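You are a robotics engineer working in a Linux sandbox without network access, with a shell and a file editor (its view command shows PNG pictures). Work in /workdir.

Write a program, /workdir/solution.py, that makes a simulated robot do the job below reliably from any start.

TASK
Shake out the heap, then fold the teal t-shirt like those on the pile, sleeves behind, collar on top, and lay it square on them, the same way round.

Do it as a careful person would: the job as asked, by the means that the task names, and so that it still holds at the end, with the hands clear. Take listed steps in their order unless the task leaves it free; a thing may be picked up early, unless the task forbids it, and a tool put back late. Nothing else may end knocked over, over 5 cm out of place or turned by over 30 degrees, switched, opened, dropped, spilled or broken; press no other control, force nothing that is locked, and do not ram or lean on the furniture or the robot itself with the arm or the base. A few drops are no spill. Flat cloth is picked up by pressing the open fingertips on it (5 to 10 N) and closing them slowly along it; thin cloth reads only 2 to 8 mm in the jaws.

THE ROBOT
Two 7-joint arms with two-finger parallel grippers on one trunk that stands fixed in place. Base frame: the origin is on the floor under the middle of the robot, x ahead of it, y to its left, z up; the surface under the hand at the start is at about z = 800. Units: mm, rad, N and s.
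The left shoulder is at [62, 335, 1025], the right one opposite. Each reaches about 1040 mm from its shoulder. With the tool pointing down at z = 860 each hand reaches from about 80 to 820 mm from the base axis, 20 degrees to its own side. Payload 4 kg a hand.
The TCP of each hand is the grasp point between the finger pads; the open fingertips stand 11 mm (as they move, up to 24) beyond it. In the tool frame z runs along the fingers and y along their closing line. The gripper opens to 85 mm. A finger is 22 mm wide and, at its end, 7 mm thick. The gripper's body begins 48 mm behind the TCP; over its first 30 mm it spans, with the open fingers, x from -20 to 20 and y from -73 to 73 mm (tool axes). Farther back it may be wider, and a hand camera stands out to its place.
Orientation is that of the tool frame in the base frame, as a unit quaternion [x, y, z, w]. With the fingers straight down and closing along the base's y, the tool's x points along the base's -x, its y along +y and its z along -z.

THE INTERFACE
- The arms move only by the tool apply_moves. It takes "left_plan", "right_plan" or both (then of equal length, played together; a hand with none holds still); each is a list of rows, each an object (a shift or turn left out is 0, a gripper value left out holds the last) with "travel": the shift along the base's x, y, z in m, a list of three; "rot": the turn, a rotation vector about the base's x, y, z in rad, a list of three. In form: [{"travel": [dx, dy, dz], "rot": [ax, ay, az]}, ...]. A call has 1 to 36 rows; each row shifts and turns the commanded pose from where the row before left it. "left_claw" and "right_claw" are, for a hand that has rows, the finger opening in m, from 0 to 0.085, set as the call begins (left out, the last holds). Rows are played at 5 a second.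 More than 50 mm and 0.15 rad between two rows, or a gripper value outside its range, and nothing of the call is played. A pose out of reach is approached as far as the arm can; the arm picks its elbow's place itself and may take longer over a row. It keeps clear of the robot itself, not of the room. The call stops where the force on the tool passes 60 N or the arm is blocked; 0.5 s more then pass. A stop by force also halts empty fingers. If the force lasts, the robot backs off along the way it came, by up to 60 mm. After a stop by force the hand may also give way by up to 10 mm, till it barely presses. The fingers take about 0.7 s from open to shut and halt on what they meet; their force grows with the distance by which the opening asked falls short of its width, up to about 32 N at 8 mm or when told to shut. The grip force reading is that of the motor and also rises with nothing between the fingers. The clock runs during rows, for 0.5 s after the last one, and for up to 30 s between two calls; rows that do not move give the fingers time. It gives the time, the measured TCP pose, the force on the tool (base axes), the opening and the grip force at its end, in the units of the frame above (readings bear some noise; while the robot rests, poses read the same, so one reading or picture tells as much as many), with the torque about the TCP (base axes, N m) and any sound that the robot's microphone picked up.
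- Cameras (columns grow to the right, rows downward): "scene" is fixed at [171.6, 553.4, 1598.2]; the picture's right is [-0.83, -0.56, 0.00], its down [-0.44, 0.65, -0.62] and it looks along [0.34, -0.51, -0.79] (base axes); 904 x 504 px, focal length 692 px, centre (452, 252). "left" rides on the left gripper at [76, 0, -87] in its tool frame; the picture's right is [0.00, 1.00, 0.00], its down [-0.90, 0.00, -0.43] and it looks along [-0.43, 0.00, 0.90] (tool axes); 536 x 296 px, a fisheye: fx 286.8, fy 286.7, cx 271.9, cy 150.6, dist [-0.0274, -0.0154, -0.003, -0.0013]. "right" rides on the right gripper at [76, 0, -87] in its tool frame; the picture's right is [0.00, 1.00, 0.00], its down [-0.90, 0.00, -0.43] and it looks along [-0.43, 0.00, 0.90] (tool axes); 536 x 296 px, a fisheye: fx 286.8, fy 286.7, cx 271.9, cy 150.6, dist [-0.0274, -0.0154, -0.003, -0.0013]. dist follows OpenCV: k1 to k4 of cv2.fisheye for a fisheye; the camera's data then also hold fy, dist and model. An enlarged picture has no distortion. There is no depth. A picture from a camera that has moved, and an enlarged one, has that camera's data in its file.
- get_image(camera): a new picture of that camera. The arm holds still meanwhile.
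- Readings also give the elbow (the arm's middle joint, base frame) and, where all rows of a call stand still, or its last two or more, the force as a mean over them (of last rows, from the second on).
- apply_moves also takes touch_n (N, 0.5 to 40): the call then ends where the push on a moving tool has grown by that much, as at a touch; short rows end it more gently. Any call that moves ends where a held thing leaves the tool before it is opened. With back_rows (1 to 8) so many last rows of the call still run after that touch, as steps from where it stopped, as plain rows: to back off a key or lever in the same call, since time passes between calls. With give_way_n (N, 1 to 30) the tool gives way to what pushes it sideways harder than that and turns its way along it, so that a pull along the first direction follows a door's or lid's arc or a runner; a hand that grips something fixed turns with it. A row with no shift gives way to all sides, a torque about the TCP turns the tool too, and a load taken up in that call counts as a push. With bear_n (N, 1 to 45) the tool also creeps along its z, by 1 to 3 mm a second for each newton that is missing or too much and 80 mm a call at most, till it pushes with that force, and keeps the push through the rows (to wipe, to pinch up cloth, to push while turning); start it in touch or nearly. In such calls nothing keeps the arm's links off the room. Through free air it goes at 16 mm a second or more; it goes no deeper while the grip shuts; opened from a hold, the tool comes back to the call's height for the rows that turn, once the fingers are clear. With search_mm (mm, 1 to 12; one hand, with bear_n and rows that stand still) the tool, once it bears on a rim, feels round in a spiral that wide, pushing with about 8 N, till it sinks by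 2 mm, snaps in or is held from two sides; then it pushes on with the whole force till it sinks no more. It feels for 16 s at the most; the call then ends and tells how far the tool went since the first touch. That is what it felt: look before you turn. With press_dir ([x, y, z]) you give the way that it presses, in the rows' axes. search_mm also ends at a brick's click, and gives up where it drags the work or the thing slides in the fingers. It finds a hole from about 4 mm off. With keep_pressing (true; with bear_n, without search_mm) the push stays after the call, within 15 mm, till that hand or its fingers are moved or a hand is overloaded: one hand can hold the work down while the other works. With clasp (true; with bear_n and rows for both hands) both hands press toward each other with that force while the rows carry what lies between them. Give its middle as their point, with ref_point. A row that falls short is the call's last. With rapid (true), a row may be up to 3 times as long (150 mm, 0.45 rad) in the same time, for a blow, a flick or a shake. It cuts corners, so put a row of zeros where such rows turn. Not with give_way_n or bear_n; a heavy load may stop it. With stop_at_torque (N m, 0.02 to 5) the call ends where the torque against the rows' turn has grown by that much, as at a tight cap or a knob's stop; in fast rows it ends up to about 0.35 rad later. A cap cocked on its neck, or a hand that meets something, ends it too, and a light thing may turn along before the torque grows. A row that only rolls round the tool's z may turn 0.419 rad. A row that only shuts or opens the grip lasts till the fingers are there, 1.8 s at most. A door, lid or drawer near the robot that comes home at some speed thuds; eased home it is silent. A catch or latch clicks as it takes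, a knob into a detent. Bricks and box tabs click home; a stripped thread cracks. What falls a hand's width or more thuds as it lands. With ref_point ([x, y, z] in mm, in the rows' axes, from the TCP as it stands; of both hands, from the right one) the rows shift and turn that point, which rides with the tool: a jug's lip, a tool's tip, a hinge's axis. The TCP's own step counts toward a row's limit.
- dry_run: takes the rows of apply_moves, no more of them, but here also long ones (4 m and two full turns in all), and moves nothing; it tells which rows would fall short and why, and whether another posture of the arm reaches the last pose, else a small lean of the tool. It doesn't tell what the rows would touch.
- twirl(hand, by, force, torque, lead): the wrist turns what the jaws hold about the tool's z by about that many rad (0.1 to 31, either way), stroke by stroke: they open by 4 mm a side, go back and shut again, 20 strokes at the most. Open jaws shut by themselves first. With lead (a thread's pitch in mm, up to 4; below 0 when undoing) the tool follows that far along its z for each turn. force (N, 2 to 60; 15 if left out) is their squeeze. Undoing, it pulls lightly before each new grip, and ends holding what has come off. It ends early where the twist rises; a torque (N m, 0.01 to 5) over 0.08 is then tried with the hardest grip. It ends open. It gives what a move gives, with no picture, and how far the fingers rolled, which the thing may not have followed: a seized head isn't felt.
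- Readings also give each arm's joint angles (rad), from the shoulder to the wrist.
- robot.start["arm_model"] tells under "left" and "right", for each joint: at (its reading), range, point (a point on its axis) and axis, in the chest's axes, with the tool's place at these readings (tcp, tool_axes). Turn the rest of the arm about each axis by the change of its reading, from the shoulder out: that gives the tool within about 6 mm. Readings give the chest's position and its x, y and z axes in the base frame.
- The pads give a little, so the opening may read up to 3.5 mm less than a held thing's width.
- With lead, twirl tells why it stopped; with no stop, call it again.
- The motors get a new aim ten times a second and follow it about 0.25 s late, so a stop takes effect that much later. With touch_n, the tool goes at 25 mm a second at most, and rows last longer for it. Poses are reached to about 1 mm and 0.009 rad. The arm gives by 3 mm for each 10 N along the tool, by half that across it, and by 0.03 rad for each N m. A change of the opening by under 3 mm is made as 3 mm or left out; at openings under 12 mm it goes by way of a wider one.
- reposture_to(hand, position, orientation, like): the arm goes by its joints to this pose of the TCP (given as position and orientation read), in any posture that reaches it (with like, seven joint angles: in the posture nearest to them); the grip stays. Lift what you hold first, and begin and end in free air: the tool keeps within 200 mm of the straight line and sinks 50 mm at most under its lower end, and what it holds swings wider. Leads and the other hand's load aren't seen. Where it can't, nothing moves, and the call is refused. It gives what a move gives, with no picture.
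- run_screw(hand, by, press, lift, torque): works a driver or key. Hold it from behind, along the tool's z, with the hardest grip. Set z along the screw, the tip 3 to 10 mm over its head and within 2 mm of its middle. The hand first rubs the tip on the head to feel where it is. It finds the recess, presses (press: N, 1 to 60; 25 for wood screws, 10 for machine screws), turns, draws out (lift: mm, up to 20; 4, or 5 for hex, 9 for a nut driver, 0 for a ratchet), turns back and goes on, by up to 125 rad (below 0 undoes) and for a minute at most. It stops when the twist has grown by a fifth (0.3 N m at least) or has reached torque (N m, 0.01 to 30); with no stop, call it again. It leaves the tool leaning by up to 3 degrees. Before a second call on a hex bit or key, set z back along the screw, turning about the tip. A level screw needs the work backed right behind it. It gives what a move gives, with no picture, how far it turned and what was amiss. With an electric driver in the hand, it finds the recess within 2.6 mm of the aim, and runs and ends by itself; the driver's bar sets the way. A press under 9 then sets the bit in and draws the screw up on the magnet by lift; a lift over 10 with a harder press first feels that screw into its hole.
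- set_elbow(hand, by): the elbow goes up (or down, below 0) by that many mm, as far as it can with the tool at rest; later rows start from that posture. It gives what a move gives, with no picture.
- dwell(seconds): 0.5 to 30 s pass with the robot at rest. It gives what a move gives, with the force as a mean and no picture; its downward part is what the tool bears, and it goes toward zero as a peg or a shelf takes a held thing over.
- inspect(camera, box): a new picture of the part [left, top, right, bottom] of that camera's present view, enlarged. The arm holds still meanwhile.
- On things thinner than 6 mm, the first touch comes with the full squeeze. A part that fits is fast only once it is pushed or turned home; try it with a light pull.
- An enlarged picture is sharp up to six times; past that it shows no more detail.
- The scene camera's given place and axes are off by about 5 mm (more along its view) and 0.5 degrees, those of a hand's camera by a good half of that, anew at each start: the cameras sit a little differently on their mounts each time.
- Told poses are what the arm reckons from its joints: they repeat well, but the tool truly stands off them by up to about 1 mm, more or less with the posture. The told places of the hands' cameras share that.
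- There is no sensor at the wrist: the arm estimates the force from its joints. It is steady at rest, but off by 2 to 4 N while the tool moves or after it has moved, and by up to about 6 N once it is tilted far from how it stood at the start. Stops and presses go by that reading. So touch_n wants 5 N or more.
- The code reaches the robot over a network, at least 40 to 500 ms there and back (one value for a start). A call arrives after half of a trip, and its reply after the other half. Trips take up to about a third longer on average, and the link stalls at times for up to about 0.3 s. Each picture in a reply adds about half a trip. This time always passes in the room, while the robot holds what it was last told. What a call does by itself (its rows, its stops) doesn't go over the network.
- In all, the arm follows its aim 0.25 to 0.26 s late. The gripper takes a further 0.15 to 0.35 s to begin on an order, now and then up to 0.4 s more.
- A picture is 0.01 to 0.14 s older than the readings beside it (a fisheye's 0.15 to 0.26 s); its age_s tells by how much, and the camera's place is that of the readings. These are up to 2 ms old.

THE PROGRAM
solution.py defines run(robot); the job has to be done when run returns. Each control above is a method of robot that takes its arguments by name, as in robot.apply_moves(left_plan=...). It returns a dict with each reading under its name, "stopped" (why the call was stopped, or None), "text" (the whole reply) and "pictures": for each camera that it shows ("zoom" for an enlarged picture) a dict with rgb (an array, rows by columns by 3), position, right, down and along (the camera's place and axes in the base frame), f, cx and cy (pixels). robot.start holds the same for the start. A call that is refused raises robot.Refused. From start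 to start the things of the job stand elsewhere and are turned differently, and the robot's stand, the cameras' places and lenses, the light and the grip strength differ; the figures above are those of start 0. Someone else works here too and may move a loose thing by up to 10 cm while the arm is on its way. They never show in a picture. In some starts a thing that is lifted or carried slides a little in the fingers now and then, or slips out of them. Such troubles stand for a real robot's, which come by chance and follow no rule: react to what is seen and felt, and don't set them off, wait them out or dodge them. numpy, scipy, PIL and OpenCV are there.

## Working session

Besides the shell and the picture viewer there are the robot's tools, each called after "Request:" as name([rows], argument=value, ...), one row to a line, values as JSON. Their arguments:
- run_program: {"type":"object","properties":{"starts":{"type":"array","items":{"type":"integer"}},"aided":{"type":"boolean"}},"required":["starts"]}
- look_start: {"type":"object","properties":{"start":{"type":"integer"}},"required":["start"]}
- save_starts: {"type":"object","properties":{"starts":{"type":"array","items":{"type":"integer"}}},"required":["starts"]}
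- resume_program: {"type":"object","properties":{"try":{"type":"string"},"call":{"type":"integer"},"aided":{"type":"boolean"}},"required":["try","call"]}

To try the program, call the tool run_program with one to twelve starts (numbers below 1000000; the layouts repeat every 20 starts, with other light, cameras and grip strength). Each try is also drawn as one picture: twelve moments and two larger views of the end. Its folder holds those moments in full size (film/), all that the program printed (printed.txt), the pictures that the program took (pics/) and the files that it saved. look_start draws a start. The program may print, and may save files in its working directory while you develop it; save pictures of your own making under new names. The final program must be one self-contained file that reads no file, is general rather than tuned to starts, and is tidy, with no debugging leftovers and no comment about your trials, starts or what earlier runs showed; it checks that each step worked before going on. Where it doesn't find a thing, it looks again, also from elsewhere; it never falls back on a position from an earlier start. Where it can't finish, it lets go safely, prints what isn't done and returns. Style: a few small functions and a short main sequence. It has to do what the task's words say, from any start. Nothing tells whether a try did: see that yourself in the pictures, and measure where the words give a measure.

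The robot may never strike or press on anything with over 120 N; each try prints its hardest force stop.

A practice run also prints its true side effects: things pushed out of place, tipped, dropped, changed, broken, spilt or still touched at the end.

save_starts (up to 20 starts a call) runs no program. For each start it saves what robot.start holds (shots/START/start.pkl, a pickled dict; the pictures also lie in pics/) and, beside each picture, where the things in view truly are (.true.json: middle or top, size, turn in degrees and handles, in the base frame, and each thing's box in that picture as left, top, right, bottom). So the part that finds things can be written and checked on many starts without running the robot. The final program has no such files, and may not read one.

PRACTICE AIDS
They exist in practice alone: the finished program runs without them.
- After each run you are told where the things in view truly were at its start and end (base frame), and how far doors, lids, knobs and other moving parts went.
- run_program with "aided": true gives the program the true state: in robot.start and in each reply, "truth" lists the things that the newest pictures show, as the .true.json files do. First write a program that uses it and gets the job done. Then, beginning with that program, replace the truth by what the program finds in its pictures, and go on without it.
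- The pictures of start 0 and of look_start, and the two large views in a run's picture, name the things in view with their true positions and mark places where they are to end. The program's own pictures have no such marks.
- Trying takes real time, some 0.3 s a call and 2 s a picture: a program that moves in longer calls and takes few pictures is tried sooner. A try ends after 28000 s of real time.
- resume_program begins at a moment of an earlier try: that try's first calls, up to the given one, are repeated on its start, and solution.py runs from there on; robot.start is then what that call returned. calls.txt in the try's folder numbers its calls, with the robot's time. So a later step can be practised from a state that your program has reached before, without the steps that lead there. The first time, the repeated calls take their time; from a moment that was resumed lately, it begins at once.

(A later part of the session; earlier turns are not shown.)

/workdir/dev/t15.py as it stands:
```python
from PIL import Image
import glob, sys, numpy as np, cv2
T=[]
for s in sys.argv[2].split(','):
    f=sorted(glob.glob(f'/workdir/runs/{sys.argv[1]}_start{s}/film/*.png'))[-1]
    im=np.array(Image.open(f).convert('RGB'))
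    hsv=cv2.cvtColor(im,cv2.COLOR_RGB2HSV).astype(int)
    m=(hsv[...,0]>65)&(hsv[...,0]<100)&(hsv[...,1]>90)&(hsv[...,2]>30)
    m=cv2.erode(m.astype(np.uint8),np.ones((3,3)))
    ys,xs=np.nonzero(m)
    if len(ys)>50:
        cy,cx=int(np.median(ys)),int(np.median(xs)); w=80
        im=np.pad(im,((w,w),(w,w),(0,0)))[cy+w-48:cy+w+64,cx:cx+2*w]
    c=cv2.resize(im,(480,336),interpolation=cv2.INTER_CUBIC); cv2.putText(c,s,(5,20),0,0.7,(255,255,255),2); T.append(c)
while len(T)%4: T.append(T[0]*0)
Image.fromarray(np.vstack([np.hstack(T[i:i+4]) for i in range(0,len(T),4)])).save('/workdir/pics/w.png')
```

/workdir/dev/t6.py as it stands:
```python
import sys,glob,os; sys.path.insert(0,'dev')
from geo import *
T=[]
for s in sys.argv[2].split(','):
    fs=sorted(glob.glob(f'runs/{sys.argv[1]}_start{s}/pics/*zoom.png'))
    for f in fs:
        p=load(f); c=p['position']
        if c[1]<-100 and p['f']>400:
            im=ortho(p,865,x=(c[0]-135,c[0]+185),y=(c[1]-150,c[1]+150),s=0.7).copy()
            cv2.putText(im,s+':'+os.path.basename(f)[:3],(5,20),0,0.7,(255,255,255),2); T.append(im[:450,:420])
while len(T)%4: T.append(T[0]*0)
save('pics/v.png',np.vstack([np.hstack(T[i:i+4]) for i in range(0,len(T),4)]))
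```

Request:
run_program(starts=[62,63,64,65,66,68,70,71,72,73,75,81])

```text
start 62: the program ran to its end; ended at 315 s after 138 calls; force stops 0; side effects: none; picture: runs/020_start62/film.png
truly, at the start (base frame, mm): teal t-shirt middle [490.0, 159.0, 832.0], its own corners (two of the hem, then the upper outer ends) [[411.0, 155.0, 801.0], [483.0, 163.0, 801.0], [539.0, 61.0, 801.0], [435.0, 236.0, 801.0]], the middle of its top edge [574.0, 137.0, 805.0], 21% lying open; folded red t-shirt middle [468.0, -242.0, 837.0], turned -93.0 degrees; folded blue t-shirt middle [469.0, -249.0, 816.0], turned -94.0 degrees; shirt board middle [468.0, -245.0, 803.0], turned -94.0 degrees
truly, at the end (base frame, mm): teal t-shirt middle [454.0, -246.0, 863.0], its own corners (two of the hem, then the upper outer ends) [[513.0, -189.0, 850.0], [528.0, -304.0, 854.0], [513.0, -216.0, 862.0], [493.0, -278.0, 864.0]], the middle of its top edge [579.0, -249.0, 849.0], 29% lying open; folded red t-shirt middle [468.0, -242.0, 837.0], turned -93.0 degrees; folded blue t-shirt middle [469.0, -249.0, 816.0], turned -94.0 degrees; shirt board middle [468.0, -245.0, 803.0], turned -94.0 degrees
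The teal shirt lies folded on the pile.

start 63: the program ran to its end; ended at 1656 s after 735 calls; force stops 0; side effects: none; picture: runs/020_start63/film.png
truly, at the start (base frame, mm): teal t-shirt middle [484.0, 141.0, 832.0], its own corners (two of the hem, then the upper outer ends) [[563.0, 145.0, 801.0], [491.0, 137.0, 801.0], [435.0, 239.0, 801.0], [539.0, 64.0, 801.0]], the middle of its top edge [400.0, 163.0, 805.0], 20% lying open; folded red t-shirt middle [458.0, -216.0, 837.0], turned -93.0 degrees; folded blue t-shirt middle [459.0, -223.0, 816.0], turned -94.0 degrees; shirt board middle [458.0, -218.0, 803.0], turned -93.0 degrees
truly, at the end (base frame, mm): teal t-shirt middle [444.0, -213.0, 863.0], its own corners (two of the hem, then the upper outer ends) [[520.0, -170.0, 856.0], [529.0, -270.0, 850.0], [490.0, -197.0, 863.0], [472.0, -246.0, 857.0]], the middle of its top edge [560.0, -211.0, 849.0], 28% lying open; folded red t-shirt middle [458.0, -215.0, 837.0], turned -93.0 degrees; folded blue t-shirt middle [459.0, -223.0, 816.0], turned -94.0 degrees; shirt board middle [458.0, -218.0, 803.0], turned -93.0 degrees
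Trouble: the left hand fell short.
Trouble: the shirt does not lie flat.
Trouble: the shirt is not folded like the others.
The teal shirt lies folded on the pile.

start 64: the program ran to its end; ended at 964 s after 440 calls; force stops 0; side effects: none; picture: runs/020_start64/film.png
truly, at the start (base frame, mm): teal t-shirt middle [490.0, 159.0, 832.0], its own corners (two of the hem, then the upper outer ends) [[411.0, 155.0, 801.0], [483.0, 163.0, 801.0], [539.0, 61.0, 801.0], [435.0, 236.0, 801.0]], the middle of its top edge [574.0, 137.0, 805.0], 21% lying open; folded red t-shirt middle [461.0, -307.0, 837.0], turned -96.0 degrees; folded blue t-shirt middle [462.0, -317.0, 816.0], turned -97.0 degrees; shirt board middle [461.0, -310.0, 803.0], turned -97.0 degrees
truly, at the end (base frame, mm): teal t-shirt middle [451.0, -303.0, 864.0], its own corners (two of the hem, then the upper outer ends) [[531.0, -271.0, 854.0], [506.0, -373.0, 865.0], [483.0, -280.0, 876.0], [476.0, -337.0, 871.0]], the middle of its top edge [565.0, -315.0, 849.0], 27% lying open; folded red t-shirt middle [461.0, -307.0, 837.0], turned -96.0 degrees; folded blue t-shirt middle [462.0, -317.0, 816.0], turned -97.0 degrees; shirt board middle [461.0, -310.0, 803.0], turned -97.0 degrees
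Trouble: the shirt is not folded like the others.
Trouble: the collar is not in its place.
The teal shirt lies folded on the pile.

start 65: the program ran to its end; ended at 247 s after 109 calls; force stops 0; side effects: none; picture: runs/020_start65/film.png
truly, at the start (base frame, mm): teal t-shirt middle [484.0, 141.0, 832.0], its own corners (two of the hem, then the upper outer ends) [[563.0, 146.0, 801.0], [491.0, 137.0, 801.0], [435.0, 239.0, 801.0], [539.0, 64.0, 801.0]], the middle of its top edge [400.0, 163.0, 805.0], 20% lying open; folded red t-shirt middle [450.0, -218.0, 837.0], turned -92.0 degrees; folded blue t-shirt middle [451.0, -225.0, 816.0], turned -93.0 degrees; shirt board middle [450.0, -221.0, 803.0], turned -93.0 degrees
truly, at the end (base frame, mm): teal t-shirt middle [442.0, -210.0, 864.0], its own corners (two of the hem, then the upper outer ends) [[518.0, -150.0, 853.0], [521.0, -245.0, 853.0], [473.0, -195.0, 868.0], [479.0, -234.0, 863.0]], the middle of its top edge [560.0, -219.0, 849.0], 27% lying open; folded red t-shirt middle [450.0, -218.0, 837.0], turned -92.0 degrees; folded blue t-shirt middle [451.0, -225.0, 816.0], turned -93.0 degrees; shirt board middle [450.0, -221.0, 803.0], turned -93.0 degrees
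The teal shirt lies folded on the pile.

start 66: the program ran to its end; ended at 865 s after 384 calls; force stops 0; side effects: none; picture: runs/020_start66/film.png
truly, at the start (base frame, mm): teal t-shirt middle [490.0, 159.0, 832.0], its own corners (two of the hem, then the upper outer ends) [[411.0, 155.0, 801.0], [483.0, 163.0, 801.0], [539.0, 61.0, 801.0], [435.0, 236.0, 801.0]], the middle of its top edge [574.0, 137.0, 805.0], 21% lying open; folded red t-shirt middle [465.0, -302.0, 837.0], turned -92.0 degrees; folded blue t-shirt middle [466.0, -309.0, 816.0], turned -93.0 degrees; shirt board middle [465.0, -305.0, 803.0], turned -93.0 degrees
truly, at the end (base frame, mm): teal t-shirt middle [458.0, -301.0, 863.0], its own corners (two of the hem, then the upper outer ends) [[515.0, -256.0, 853.0], [529.0, -354.0, 852.0], [485.0, -281.0, 868.0], [465.0, -250.0, 865.0]], the middle of its top edge [583.0, -304.0, 847.0], 30% lying open; folded red t-shirt middle [464.0, -302.0, 837.0], turned -92.0 degrees; folded blue t-shirt middle [466.0, -309.0, 816.0], turned -93.0 degrees; shirt board middle [465.0, -305.0, 803.0], turned -93.0 degrees
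Trouble: the shirt does not lie smooth.
Trouble: the left hand holds no cloth.
Trouble: the left hand holds no cloth.
The teal shirt lies folded on the pile.

start 68: the program ran to its end; ended at 364 s after 152 calls; force stops 0; side effects: none; picture: runs/020_start68/film.png
truly, at the start (base frame, mm): teal t-shirt middle [490.0, 159.0, 832.0], its own corners (two of the hem, then the upper outer ends) [[411.0, 155.0, 801.0], [483.0, 163.0, 801.0], [539.0, 61.0, 801.0], [435.0, 236.0, 801.0]], the middle of its top edge [574.0, 137.0, 805.0], 21% lying open; folded red t-shirt middle [471.0, -251.0, 837.0], turned -90.0 degrees; folded blue t-shirt middle [473.0, -257.0, 816.0], turned -92.0 degrees; shirt board middle [472.0, -254.0, 803.0], turned -91.0 degrees
truly, at the end (base frame, mm): teal t-shirt middle [468.0, -254.0, 862.0], its own corners (two of the hem, then the upper outer ends) [[533.0, -197.0, 854.0], [539.0, -313.0, 851.0], [503.0, -225.0, 863.0], [503.0, -264.0, 862.0]], the middle of its top edge [593.0, -245.0, 839.0], 31% lying open; folded red t-shirt middle [471.0, -251.0, 837.0], turned -90.0 degrees; folded blue t-shirt middle [473.0, -257.0, 816.0], turned -92.0 degrees; shirt board middle [472.0, -254.0, 803.0], turned -91.0 degrees
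The teal shirt lies folded on the pile.

start 70: the program ran to its end; ended at 955 s after 456 calls; force stops 0; side effects: none; picture: runs/020_start70/film.png
truly, at the start (base frame, mm): teal t-shirt middle [490.0, 159.0, 832.0], its own corners (two of the hem, then the upper outer ends) [[411.0, 155.0, 801.0], [483.0, 163.0, 801.0], [539.0, 61.0, 801.0], [435.0, 236.0, 801.0]], the middle of its top edge [574.0, 137.0, 805.0], 21% lying open; folded red t-shirt middle [450.0, -262.0, 837.0], turned -88.0 degrees; folded blue t-shirt middle [454.0, -265.0, 816.0], turned -89.0 degrees; shirt board middle [450.0, -264.0, 803.0], turned -88.0 degrees
truly, at the end (base frame, mm): teal t-shirt middle [435.0, -259.0, 864.0], its own corners (two of the hem, then the upper outer ends) [[523.0, -232.0, 849.0], [505.0, -310.0, 853.0], [466.0, -241.0, 870.0], [474.0, -298.0, 871.0]], the middle of its top edge [549.0, -255.0, 849.0], 27% lying open; folded red t-shirt middle [450.0, -261.0, 837.0], turned -88.0 degrees; folded blue t-shirt middle [454.0, -265.0, 816.0], turned -89.0 degrees; shirt board middle [450.0, -264.0, 803.0], turned -88.0 degrees
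Trouble: the shirt is not square on the pile.
Trouble: the shirt is not folded like the others.
The teal shirt lies folded on the pile.

start 71: the program ran to its end; ended at 1453 s after 698 calls; force stops 0; side effects: none; picture: runs/020_start71/film.png
truly, at the start (base frame, mm): teal t-shirt middle [484.0, 141.0, 832.0], its own corners (two of the hem, then the upper outer ends) [[563.0, 146.0, 801.0], [491.0, 137.0, 801.0], [435.0, 239.0, 801.0], [539.0, 64.0, 801.0]], the middle of its top edge [400.0, 163.0, 805.0], 20% lying open; folded red t-shirt middle [455.0, -318.0, 837.0], turned -81.0 degrees; folded blue t-shirt middle [459.0, -316.0, 816.0], turned -82.0 degrees; shirt board middle [456.0, -320.0, 803.0], turned -82.0 degrees
truly, at the end (base frame, mm): teal t-shirt middle [485.0, 185.0, 813.0], its own corners (two of the hem, then the upper outer ends) [[406.0, 430.0, 804.0], [495.0, 204.0, 801.0], [469.0, -91.0, 812.0], [539.0, 351.0, 801.0]], the middle of its top edge [474.0, 126.0, 802.0], 43% lying open; folded red t-shirt middle [455.0, -318.0, 837.0], turned -81.0 degrees; folded blue t-shirt middle [459.0, -316.0, 816.0], turned -82.0 degrees; shirt board middle [456.0, -320.0, 803.0], turned -82.0 degrees; filing crate middle [767.0, -330.0, 860.0], turned -90.0 degrees
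Trouble: a lower layer sticks out at the side.
Trouble: the shirt does not lie smooth.
Trouble: the shirt does not lie smooth.
Trouble: the shirt is not folded like the others.
Trouble: the left hand holds no cloth.
Not done: the teal shirt does not lie neatly folded on the pile.

start 72: the program ran to its end; ended at 1218 s after 497 calls; force stops 0; side effects: none; picture: runs/020_start72/film.png
truly, at the start (base frame, mm): teal t-shirt middle [490.0, 159.0, 832.0], its own corners (two of the hem, then the upper outer ends) [[411.0, 155.0, 801.0], [483.0, 163.0, 801.0], [539.0, 61.0, 801.0], [435.0, 236.0, 801.0]], the middle of its top edge [574.0, 137.0, 805.0], 21% lying open; folded red t-shirt middle [449.0, -212.0, 837.0], turned -88.0 degrees; folded blue t-shirt middle [453.0, -216.0, 816.0], turned -89.0 degrees; shirt board middle [450.0, -215.0, 803.0], turned -89.0 degrees
truly, at the end (base frame, mm): teal t-shirt middle [451.0, -212.0, 863.0], its own corners (two of the hem, then the upper outer ends) [[520.0, -155.0, 852.0], [501.0, -257.0, 855.0], [515.0, -177.0, 861.0], [504.0, -230.0, 850.0]], the middle of its top edge [571.0, -207.0, 831.0], 29% lying open; folded red t-shirt middle [449.0, -212.0, 837.0], turned -88.0 degrees; folded blue t-shirt middle [453.0, -216.0, 816.0], turned -89.0 degrees; shirt board middle [450.0, -215.0, 803.0], turned -89.0 degrees
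Trouble: the right hand holds no cloth.
Trouble: the collar is not in its place.
The teal shirt lies folded on the pile.

start 73: the program ran to its end; ended at 285 s after 124 calls; force stops 0; side effects: none; picture: runs/020_start73/film.png
truly, at the start (base frame, mm): teal t-shirt middle [484.0, 141.0, 832.0], its own corners (two of the hem, then the upper outer ends) [[563.0, 146.0, 801.0], [491.0, 137.0, 801.0], [435.0, 239.0, 801.0], [539.0, 64.0, 801.0]], the middle of its top edge [400.0, 163.0, 805.0], 20% lying open; folded red t-shirt middle [481.0, -282.0, 837.0], turned -90.0 degrees; folded blue t-shirt middle [483.0, -287.0, 816.0], turned -91.0 degrees; shirt board middle [481.0, -284.0, 803.0], turned -90.0 degrees
truly, at the end (base frame, mm): teal t-shirt middle [472.0, -288.0, 863.0], its own corners (two of the hem, then the upper outer ends) [[542.0, -211.0, 851.0], [544.0, -339.0, 854.0], [499.0, -278.0, 870.0], [508.0, -326.0, 866.0]], the middle of its top edge [598.0, -293.0, 847.0], 30% lying open; folded red t-shirt middle [481.0, -282.0, 837.0], turned -90.0 degrees; folded blue t-shirt middle [483.0, -287.0, 816.0], turned -91.0 degrees; shirt board middle [481.0, -284.0, 803.0], turned -90.0 degrees
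The teal shirt lies folded on the pile.

start 75: the program ran to its end; ended at 350 s after 148 calls; force stops 0; side effects: none; picture: runs/020_start75/film.png
truly, at the start (base frame, mm): teal t-shirt middle [490.0, 159.0, 832.0], its own corners (two of the hem, then the upper outer ends) [[411.0, 155.0, 801.0], [483.0, 163.0, 801.0], [539.0, 61.0, 801.0], [435.0, 236.0, 801.0]], the middle of its top edge [574.0, 137.0, 805.0], 21% lying open; folded red t-shirt middle [462.0, -246.0, 837.0], turned -81.0 degrees; folded blue t-shirt middle [466.0, -244.0, 816.0], turned -83.0 degrees; shirt board middle [463.0, -248.0, 803.0], turned -82.0 degrees
truly, at the end (base frame, mm): teal t-shirt middle [461.0, -250.0, 862.0], its own corners (two of the hem, then the upper outer ends) [[520.0, -162.0, 861.0], [548.0, -281.0, 850.0], [506.0, -217.0, 864.0], [502.0, -260.0, 861.0]], the middle of its top edge [577.0, -240.0, 849.0], 29% lying open; folded red t-shirt middle [462.0, -246.0, 837.0], turned -81.0 degrees; folded blue t-shirt middle [466.0, -244.0, 816.0], turned -83.0 degrees; shirt board middle [463.0, -248.0, 803.0], turned -82.0 degrees
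The teal shirt lies folded on the pile.

start 81: the program ran to its end; ended at 239 s after 109 calls; force stops 0; side effects: none; picture: runs/020_start81/film.png
truly, at the start (base frame, mm): teal t-shirt middle [484.0, 141.0, 832.0], its own corners (two of the hem, then the upper outer ends) [[563.0, 146.0, 801.0], [491.0, 137.0, 801.0], [435.0, 239.0, 801.0], [539.0, 64.0, 801.0]], the middle of its top edge [400.0, 163.0, 805.0], 20% lying open; folded red t-shirt middle [455.0, -168.0, 837.0], turned -83.0 degrees; folded blue t-shirt middle [459.0, -168.0, 816.0], turned -84.0 degrees; shirt board middle [455.0, -171.0, 803.0], turned -83.0 degrees
truly, at the end (base frame, mm): teal t-shirt middle [444.0, -168.0, 863.0], its own corners (two of the hem, then the upper outer ends) [[484.0, -70.0, 846.0], [528.0, -200.0, 849.0], [483.0, -120.0, 864.0], [485.0, -184.0, 865.0]], the middle of its top edge [565.0, -159.0, 849.0], 30% lying open; folded red t-shirt middle [455.0, -169.0, 837.0], turned -83.0 degrees; folded blue t-shirt middle [459.0, -168.0, 816.0], turned -84.0 degrees; shirt board middle [455.0, -171.0, 803.0], turned -83.0 degrees
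The teal shirt lies folded on the pile.
```

```bash
cd /workdir && python dev/t22.py 020; python dev/t6.py 020 62,63,64,65,66,68,70,71,72,73,75,81; python dev/t15.py 020 62,63,64,65,66,68,70,71,72,73,75,81
```

```text
020_start62 171 [ 460 -242] -1.8 842 over [ 9  1 -2 11] mot [-24.   4.] fill 0.885 prot [3, 5] sh 24 red 0 OK
020_start63 631 [ 456 -219] -1.2 845 over [-9 11 -2  3] mot [-27.  -6.] fill 0.845 prot [7, 9] sh 168 red 12 the shirt is not folded like the others
020_start63 799 [ 455 -219] -1.7 846 over [ 2  1  0 -4] mot [-28.   0.] fill 0.894 prot [6, 2] sh 0 red 16 OK
020_start64 244 [ 458 -306] -5.4 843 over [-1 12  8 -7] mot [-30.   7.] fill 0.838 prot [7, 4] sh 0 red 352 the shirt is not folded like the others
020_start64 379 [ 459 -306] -5.5 838 over [-2  4 -4 -5] mot [-27. -15.] fill 0.891 prot [7, 2] sh 72 red 20 the collar is not in its place
020_start64 495 [ 458 -306] -5.6 842 over [ 6  3 -5 -5] mot [-27. -10.] fill 0.885 prot [6, 2] sh 0 red 0 OK
020_start65 138 [ 446 -216] -1.2 849 over [ 8 12 -7 -3] mot [-31.  -5.] fill 0.873 prot [6, 6] sh 0 red 12 OK
020_start66 201 [ 460 -302] -2.4 837 over [  0  -1 -10   8] mot [-31.   6.] fill 0.872 prot [4, 8] sh 228 red 4 the shirt does not lie smooth
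020_start66 437 [ 461 -303] -1.2 836 over [ 13   6 -11   6] mot [-22.   2.] fill 0.894 prot [3, 5] sh 0 red 28 OK
020_start68 188 [ 468 -248] 0.0 844 over [ 19  10 -10  11] mot [-22.  -5.] fill 0.855 prot [9, 8] sh 0 red 32 OK
020_start70 191 [ 448 -261] 2.4 840 over [24 17 -7  3] mot [-20.  15.] fill 0.775 prot [15, 13] sh 0 red 136 the shirt is not square on the pile
020_start70 352 [ 448 -261] 2.4 841 over [15  7 -6 14] mot [-27.   3.] fill 0.799 prot [5, 18] sh 36 red 52 the shirt is not folded like the others
020_start70 510 [ 448 -261] 2.4 840 over [ 1  3 -2 -5] mot [-27.   0.] fill 0.881 prot [6, 3] sh 0 red 0 OK
020_start71 153 [ 451 -318] 9.5 837 over [-5  3 -5 -5] mot [-31.  -2.] fill 0.882 prot [7, 5] sh 100 red 44 a lower layer sticks out at the side
020_start71 318 [ 451 -318] 10.0 839 over [ 0  1 -7  2] mot [-24.  -6.] fill 0.863 prot [7, 5] sh 132 red 12 the shirt does not lie smooth
020_start71 435 [ 451 -318] 9.5 837 over [-9  9 -1 -8] mot [-38. -13.] fill 0.856 prot [10, 3] sh 176 red 480 the shirt does not lie smooth
020_start71 688 [ 451 -318] 9.3 837 over [ 5 12 -8  5] mot [-31.  13.] fill 0.84 prot [9, 12] sh 0 red 36 the shirt is not folded like the others
020_start72 368 [ 451 -212] 0.6 844 over [12 10 -9 -5] mot [-14. -15.] fill 0.851 prot [17, 5] sh 160 red 0 the collar is not in its place
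020_start72 556 [ 450 -212] 1.6 844 over [  9   2 -11   1] mot [-12.  -0.] fill 0.893 prot [6, 7] sh 0 red 128 OK
020_start73 156 [ 477 -286] 0.9 846 over [11  8 -3  9] mot [-16.   0.] fill 0.863 prot [13, 3] sh 0 red 0 OK
020_start75 184 [ 460 -247] 9.5 843 over [ 13   1 -13  16] mot [-31.  -7.] fill 0.87 prot [4, 8] sh 0 red 104 OK
020_start81 138 [ 448 -168] 7.6 846 over [ 6  8 -3  4] mot [-22.  -9.] fill 0.887 prot [5, 8] sh 0 red 0 OK
```

```bash
cd /workdir && sed -n 520,920p solution.py
```

```text
        """The station with the nearest pitch that suits both arms."""
        options = [station + (0, 0, 0, 0, more) for more in sorted(range(-12, 30, 3), key=abs)]
        return max(options, key=lambda option: all(comfortable(hand, self.pose(hand, option)) for hand in HANDS))

    def move(self, stations, step=BRISK):
        track, self.last = list(map(self.eased, subdivided(self.last, stations))), stations[-1]
        self.arms.move({hand: [self.pose(hand, station) for station in track] for hand in HANDS}, step)

    def carry(self, stations, step=BRISK):
        self.move(stations, step)
        self.arms.check_hold(HANDS)


# ---------------------------------------------------------------- where to take hold
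MIDDLE, RIGHT_END = 230.0, -40.0  # y of the middle and of the right end of the free part of the table
BITE = 28


def edge_grip(shirt, near, inward, bite=BITE):
    """A grip with one finger on the table and the other that far in on the cloth."""
    return shirt.nearest(near) + (bite - JAWS / 2) * inward, inward


def corner_grip(shirt, corner):
    around = shirt.points[np.linalg.norm(shirt.points - corner, axis=1) < 50]
    return edge_grip(shirt, corner, unit(around.mean(0) - corner))


def nearer_hand(spot):
    return "left" if spot[1] > MIDDLE else "right"


def within_reach(grips):
    with suppress(Trouble):
        return all(pinching(hand, grips)[1] > RIGHT_END for hand in grips)
    return False


def suits_both(pair):
    return abs(slant(pair[0][0], pair[1][0])) < 108 and within_reach(dict(zip(HANDS, pair)))


def end_grip(shirt, hand, origin):
    """A grip on the point farthest from the origin that the hand reaches."""
    for corner in shirt.edge[np.argsort(-np.linalg.norm(shirt.edge - origin, axis=1))][::3]:
        grips = {hand: corner_grip(shirt, corner)}
        if within_reach(grips):
            return grips
    raise Trouble("the shirt is out of reach")


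def lands_on_face(shirt, pair):
    """Whether the shirt, lifted by these grips and laid down away from the robot, will lie on its face."""
    (left, _), (right, _) = pair
    return (turned(left - right, -90) @ (shirt.middle - left) > 0) == shirt.face_up


def hem_grips(shirt, pose):
    """Grips (left, right) on the corners of the hem, if both lie bare."""
    corners = np.multiply(HEM_CORNER, [(1, 1), (1, -1)])
    if not all(bare(pose, corner + (20, 0)) for corner in corners):
        return None
    pair = [corner_grip(shirt, shirt.tip(on_table(pose, corner))) for corner in corners]
    return max(filter(suits_both, (pair, pair[::-1])), key=lambda p: lands_on_face(shirt, p), default=None)


def shoulder_grips(shirt, pose):
    """Grips (left, right) on the shoulders, where they lie bare, and the span of cloth between them."""
    pair, span = [], -0.8 * BITE
    for side in (-1, 1):
        inward = unit((-1, -0.45 * side))
        outs = sorted(range(95, 220, 10), key=lambda out: abs(out - 163))
        spots = [np.array([np.interp(out, HALF[:3, 1], HALF[:3, 0]), side * out]) for out in outs]
        spots = [spot for spot in spots if bare(pose, spot) and bare(pose, spot + BITE * inward)
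                 and (len(pose) == 3 or crease_distance(pose, spot) < 0)]
        if not spots:
            return None
        pair.append(edge_grip(shirt, on_table(pose, spots[0]), turned(inward, pose[2])))
        span += abs(spots[0][1])
    return (pair, span) if span > 230 and suits_both(pair) else None


def sleeve_grip(shirt, pose, which):
    """A grip on the tip of a sleeve: 0 is the one nearer to the crease, 1 the other."""
    tips = sorted(np.multiply(SLEEVE_TIP, [(1, 1), (1, -1)]), key=lambda tip: abs(crease_distance(pose, tip)))
    grip = corner_grip(shirt, shirt.tip(on_table(pose, tips[which])))
    grips = {nearer_hand(grip[0]): grip}
    return grips if within_reach(grips) else None


def lower_grips(shirt, pose, station, inside=BITE - JAWS / 2):
    """Grips on the lower corners of a shirt whose sides are folded in, the far one first."""
    along, across = to_shirt(pose, shirt.points).T
    outs = [side * (shirt.half_width(pose, side, station) - 20) for side in (1, -1)]
    return [(on_table(pose, (along[abs(across - out) < 6].min() + inside, out)), heading(pose[2])) for out in outs]


# ---------------------------------------------------------------- shaking out
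PARK = {"left": (270, 540, 1100, 0), "right": (400, -250, 1150, 0)}
DIAGONAL = 445  # a shirt held by a sleeve and the opposite corner of the hem spans more than this


def look(arms):
    """The shirt as the nearer hand's camera shows it, or else the scene camera."""
    arms.withdraw()
    for hand in HANDS:
        with suppress(Trouble):
            shirt = Shirt(arms.picture(hand))
            if hand == "right" or shirt.middle[1] > 0:
                return shirt
    return Shirt(arms.call("get_image", camera="scene")["pictures"]["scene"])


def park(arms, hand):
    arms.travel({hand: [PARK[hand]]}, FAST)


def hang_and_drag(arms, hand, depth=530):
    """Shake the shirt by the one point that the hand holds, and draw it out on the table towards that hand's side."""
    def at(out, up):
        return 480, MIDDLE + SIDE[hand] * out, TABLE + up, 0

    x, y, z, yaw = arms.place(hand)
    arms.carry({hand: [(min(x, 560), (y + MIDDLE) / 2, max(z, 1100), yaw / 2), at(-130, 600)]}, 90)
    arms.shake([hand])
    arms.carry({hand: [at(280 - depth, depth), at(300 - depth / 2, 0.54 * depth), at(310, 75)]}, 70)


def hoist(arms, span):
    (x, y, z), _, turn = between(arms)
    carry_pair(arms, span, [(x + (470 - x) / 4, y + (MIDDLE - y) / 4, z + 110, turn),
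                            (470, MIDDLE, 1130, turn / 2), (440, MIDDLE, 1300, 0)], 80)


def stretch(arms, most):
    """Draw the hands apart till the cloth between them is taut; gives their distance."""
    count = int(np.clip((most - between(arms)[1]) / 20, 1, 9))
    arms.play({hand: [{"travel": [0, 0.01 * SIDE[hand], 0]}] * count for hand in HANDS}, touch_n=5)
    return between(arms)[1]


def shake_and_lay(arms, depth):
    """Shake what both hands hold and lay it down away from the robot. It hangs down by about that depth."""
    hoist(arms, between(arms)[1])
    span = stretch(arms, 520) - 12
    carry_pair(arms, span, [(430, MIDDLE, 1300, 0)])
    arms.shake(HANDS)
    near, far = 530 - 0.62 * depth, 590 + 0.35 * depth
    carry_pair(arms, span, [(near + share * (far - near), MIDDLE, TABLE + 12 + height * depth, 0)
                            for share, height in ((0, 0.95), (0.35, 0.55), (0.7, 0.2), (1, 0))])
    arms.let_go(HANDS)


def hand_over(arms, hand, depth=530):
    """Hang the shirt by what the hand holds and take its lowest end with the other hand."""
    other = OTHER[hand]
    if other in arms.shut:
        arms.let_go([other])
    park(arms, other)
    hang_and_drag(arms, hand, depth)
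    arms.reach({other: np.array([390.0, MIDDLE + SIDE[other] * 150, 1250, 25, 0, 0])}, 85)
    arms.pinch(end_grip(Shirt(arms.picture(other)), other, arms.pose(hand)[:2]))


def shake_out(arms, shirt):
    """Pass the shirt from hand to hand till two far corners are held, and lay it down by them."""
    hand = nearer_hand(shirt.core)
    park(arms, OTHER[hand])
    arms.grab(hand, shirt.core)
    hand_over(arms, hand, 400)
    hand_over(arms, OTHER[hand])
    if between(arms)[1] < DIAGONAL:
        hand_over(arms, hand)
    shake_and_lay(arms, 320)


def shake_by_sleeve(arms, grips):
    hand, = grips
    park(arms, OTHER[hand])
    arms.pinch(grips)
    hand_over(arms, hand)
    shake_and_lay(arms, 320)


def pinch_pair(arms, pair, goal):
    """Pinch with both hands, ready to turn to the goal's slant."""
    arms.pinch(dict(zip(HANDS, pair)), turn=goal - slant(pair[0][0], pair[1][0]))


def spread(arms, pair, span):
    """Shake the shirt by its shoulders and lay it flat, the same side up, with the collar to the right."""
    pinch_pair(arms, pair, 90)
    hoist(arms, span - 10)
    span = stretch(arms, span + 71) - 22
    carry_pair(arms, span, [(440, MIDDLE, 1300, 0)])
    arms.shake(HANDS)
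    carry_pair(arms, span, [(490, 300, 1240, 45), (525, 405, 1170, 90)], 60)
    carry_pair(arms, span, [(525, 225, 960, 90), (525, 95, 840, 90), (525, 45, 808, 90)])
    arms.let_go(HANDS, JAWS)


def improve(arms, shirt, pose, done):
    """Do what brings the shirt nearer to lying flat; gives the steps done since it was last shaken out anew."""
    if shirt.overlap(pose) < 0.87 and shirt.area > 60000:
        pose = shirt.fit_creased()
    fit = shirt.overlap(pose)
    known = fit > (0.9 if len(pose) > 3 else 0.87)
    hem = known and done[-2:] != ["hem"] * 2 and hem_grips(shirt, pose)
    shoulders = known and done[-3:] != ["spread"] * 3 and shoulder_grips(shirt, pose)
    sleeves = done.count("sleeve")
    sleeve = len(pose) > 3 and fit > 0.82 and sleeves < 2 and sleeve_grip(shirt, pose, sleeves)
    if hem and (not shoulders or shirt.face_up and lands_on_face(shirt, hem)):
        pinch_pair(arms, hem, 0)
        shake_and_lay(arms, 450)
        return done + ["hem"]
    if shoulders:
        spread(arms, *shoulders)
        return done + ["spread"]
    if sleeve:
        shake_by_sleeve(arms, sleeve)
        return done + ["sleeve"]
    shake_out(arms, shirt)
    return []


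def lay_flat(arms):
    """Work on the shirt till it lies flat on its face with the collar to the right."""
    done = []
    for _ in range(12):
        shirt = look(arms)
        pose = shirt.fit_flat()
        smooth = shirt.overlap(pose) > 0.948 - 0.014 * done[-3:].count("spread")
        if smooth and not shirt.face_up and abs(wrap(pose[2] + 90)) < 8:
            return shirt, pose
        done = improve(arms, shirt, pose, done)
    raise Trouble("the shirt does not lie flat")


# ---------------------------------------------------------------- folding
UPPER, LOWER = -115, -350  # stations along the shirt: at the sleeves and near the hem
WIDTHS = np.array([182.0, 164.0])  # of the folded shirt at these stations: it tapers, so that the hem stays hidden
FIRST_CREASES = (95, 80)  # at these stations; the sleeve draws its end of the crease in a little
WAIST = -236  # the station about which the lower part is folded up


def fold_over(arms, direction, lengths, rise, height):
    """Take each grip by its length along the direction, in an arc, and let go."""
    def arc(length, angle):
        return np.r_[direction * length * (1 - np.cos(angle)) / 2,
                     rise * angle / np.pi + height * length / 2 * np.sin(angle), 0]

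    arms.travel({hand: [arms.place(hand) + arc(length, angle) for angle in np.linspace(0, np.pi, 9)[1:]]
                 for hand, length in lengths.items()})
    arms.let_go(HANDS, 28)


def fold_side(arms, shirt, pose, side, creases):
    """Fold one side, with its sleeve, onto the back; the crease lies that far out at the sleeve and at the hem."""
    inward = turned((0, -side), pose[2])
    grips = {"right": edge_grip(shirt, on_table(pose, (-112, side * 238)), inward),
             "left": edge_grip(shirt, on_table(pose, (-385, side * 157)), inward, 24)}
    arms.pinch(grips)
    lengths = {hand: 2 * (side * to_shirt(pose, arms.pose(hand)[:2])[1] - crease) - 32
               for hand, crease in zip(grips, creases)}
    fold_over(arms, inward, lengths, 10, 0.7)


def fold_sides(arms, shirt, pose):
    half = WIDTHS / 2
    fold_side(arms, shirt, pose, 1, FIRST_CREASES)
    shirt = look(arms)
    pose = shirt.polish(np.r_[pose, pose[2] + 90, half[0]])
    if shirt.overlap(pose) < 0.9:
        raise Trouble("the first side is not folded in")
    pose = pose[:3]
    creases = WIDTHS - [shirt.half_width(pose, 1, station) for station in (UPPER, LOWER)]
    fold_side(arms, shirt, pose, -1, np.clip(creases, half - 10, half + 10))
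    shirt = look(arms)
    pose = shirt.squared(pose, (UPPER, LOWER))
    if not shirt.is_box(pose[2], (432, 188), (30, 24)):
        raise Trouble("the second side is not folded in")
    return shirt, pose


def fold_hem(arms, shirt, pose):
    arms.pinch(dict(zip(HANDS, lower_grips(shirt, pose, LOWER))))
    lengths = {hand: 2 * (WAIST - to_shirt(pose, arms.pose(hand)[:2])[0]) for hand in HANDS}
    fold_over(arms, heading(pose[2] + 2), lengths, 16, 0.65)
    shirt = look(arms)
    pose = shirt.squared(pose, (-70, -160))
    if not shirt.is_box(pose[2], (212, 190), 25):
        raise Trouble("the hem is not folded up")
    return shirt, pose


# ---------------------------------------------------------------- stacking
TUFT, GAIN = 45, 18  # how far the fold ends behind the fingers, and how much longer the pinch makes the face


def find_pile(arms):
    """The pile's top shirt, from two places."""
    for middle in (-250, -150, -350):
        pics = []
        for y in (middle + 70, middle - 70):
            arms.reach({"right": np.r_[LOOKOUT["right"][0], y, LOOKOUT["right"][2:]]}, 85)
            pics.append(arms.picture("right"))
        with suppress(Trouble):
            low, high = (see_pile(pics[0], z).motif[1] - see_pile(pics[1], z).motif[1] for z in (TABLE, TABLE + 50))
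            top = TABLE + 50 * low / (low - high)
            views = [see_pile(pic, top) for pic in pics]
            if TABLE + 10 < top < TABLE + 120 and np.linalg.norm(views[0].middle - views[1].middle) < 15:
                return Pile(*(np.mean(values, 0) for values in zip(*views)))
    raise Trouble("the pile is not in view")


def pick_up(arms, shirt, pose):
    """Lift the folded shirt by the corners of its fold, where the outer layer encloses all others."""
    (far, along), (near, _) = lower_grips(shirt, pose, -170, 11)
    arms.reposture("left", [LOOKOUT["left"]], LEFT_ELBOW_OUT)
    arms.pinch({"left": (near, along), "right": (far, along)}, above=22, opening=50, force=10)
    (x, y), turn = (far + near) / 2, slant(near, far)
    load = Load(arms, (x, y, TABLE, turn, 0))
    load.carry([(x, y - 45, 910, turn, 0), (x - 20, y - 130, 1015, turn, 0), (470, y - 175, 1090, turn, 0)])
    return load


def lay_on_pile(arms, load, pile, length):
    """Let the collar down at the far edge of the pile and draw the shirt over it towards the robot."""
    def at(ahead, up, pitch):
        return *(pile.middle + turned((ahead, 0), pile.turn)), pile.top + up, pile.turn, pitch

    end = TUFT - (length + GAIN) / 2
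    start = min(end + length - 20, 610 - pile.middle[0])
    load.carry([(470, -50, 1100, pile.turn, 12), at(start, length + 45, 30)])
    load.carry([at(start, length - 5, 30), at(end + 20, 32, 10), at(end, 23, 8)], SLOW)
    arms.stay(HANDS, 1, 32)
    load.move([at(end - 10, 110, 6)])


def check_fold(shirt, pile):
    """Make sure that the shirt is folded like those of the pile, and lies the same way round."""
    if not shirt.face_up or not shirt.is_box(pile.turn, pile.size, 23, fill=0.845):
        raise Trouble("the shirt is not folded like the others")
    outline = turned(shirt.edge, -pile.turn)
    edge, motif, shadows, ledges = (turned(points, -pile.turn) - (outline.min(0) + outline.max(0)) / 2
                                    for points in (shirt.edge, shirt.motif, shirt.shadows, shirt.ledges))
    halves = [edge[side * edge[:, 1] > 12] for side in (1, -1)]
    collar = np.mean([half[half[:, 0] > half[:, 0].max() - 2.5, 1].mean() for half in halves])
    if abs(collar) > 17 or abs(motif[1]) > 14 or motif[0] > 0:
        raise Trouble("the collar is not in its place")
    if np.any((abs(ledges[:, 1]) > 72) & (abs(ledges[:, 0] - 20) < 60)):
        raise Trouble("a lower layer sticks out at the side")
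    if area(shadows[:, 0] < 40) > 100:
        raise Trouble("the shirt does not lie smooth")


def check_pile(arms, pile):
    """Make sure that the shirt lies square on the pile and is folded neatly."""
    arms.reach({"left": LOOKOUT["left"], "right": np.r_[pile.middle - (40, 0), LOOKOUT["right"][2:]]}, 85)
    shirt = Shirt(arms.picture("right", (148, 0, 388, 240)), pile.top + 22)
    edge = turned(shirt.edge - pile.middle, -pile.turn)
    if np.abs([edge.max(0) - pile.size / 2, edge.min(0) + pile.size / 2]).max() > 21 or shirt.red_beside > 3500:
        raise Trouble("the shirt is not square on the pile")
    check_fold(shirt, pile)


def put_down(arms):
    """Empty the hands over the table, whatever has gone wrong."""
    laden = [hand for hand in HANDS if arms.holds(hand) and arms.pose(hand)[2] > TABLE + 30]
    with suppress(Trouble):
        for hand in laden[-1:]:
            arms.let_go([OTHER[hand]])
            park(arms, OTHER[hand])
            hang_and_drag(arms, hand)
    with suppress(Trouble):
        arms.let_go(HANDS)


def fold_and_stack(arms):
    shirt, pose = lay_flat(arms)
    shirt, pose = fold_sides(arms, shirt, pose)
    shirt, pose = fold_hem(arms, shirt, pose)
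    pile = find_pile(arms)
    lay_on_pile(arms, pick_up(arms, shirt, pose), pile, shirt.size(pose[2])[0])
    check_pile(arms, pile)


def run(robot):
    arms = Arms(robot)
    arms.unwind()
    for _ in range(10):
        try:
            fold_and_stack(arms)
            print("The teal shirt lies folded on the pile.")
            return
        except Trouble as why:
            print(f"Trouble: {why}.")
            put_down(arms)
        if arms.now["time"] > 1400:
            break
    print("Not done: the teal shirt does not lie neatly folded on the pile.")
```

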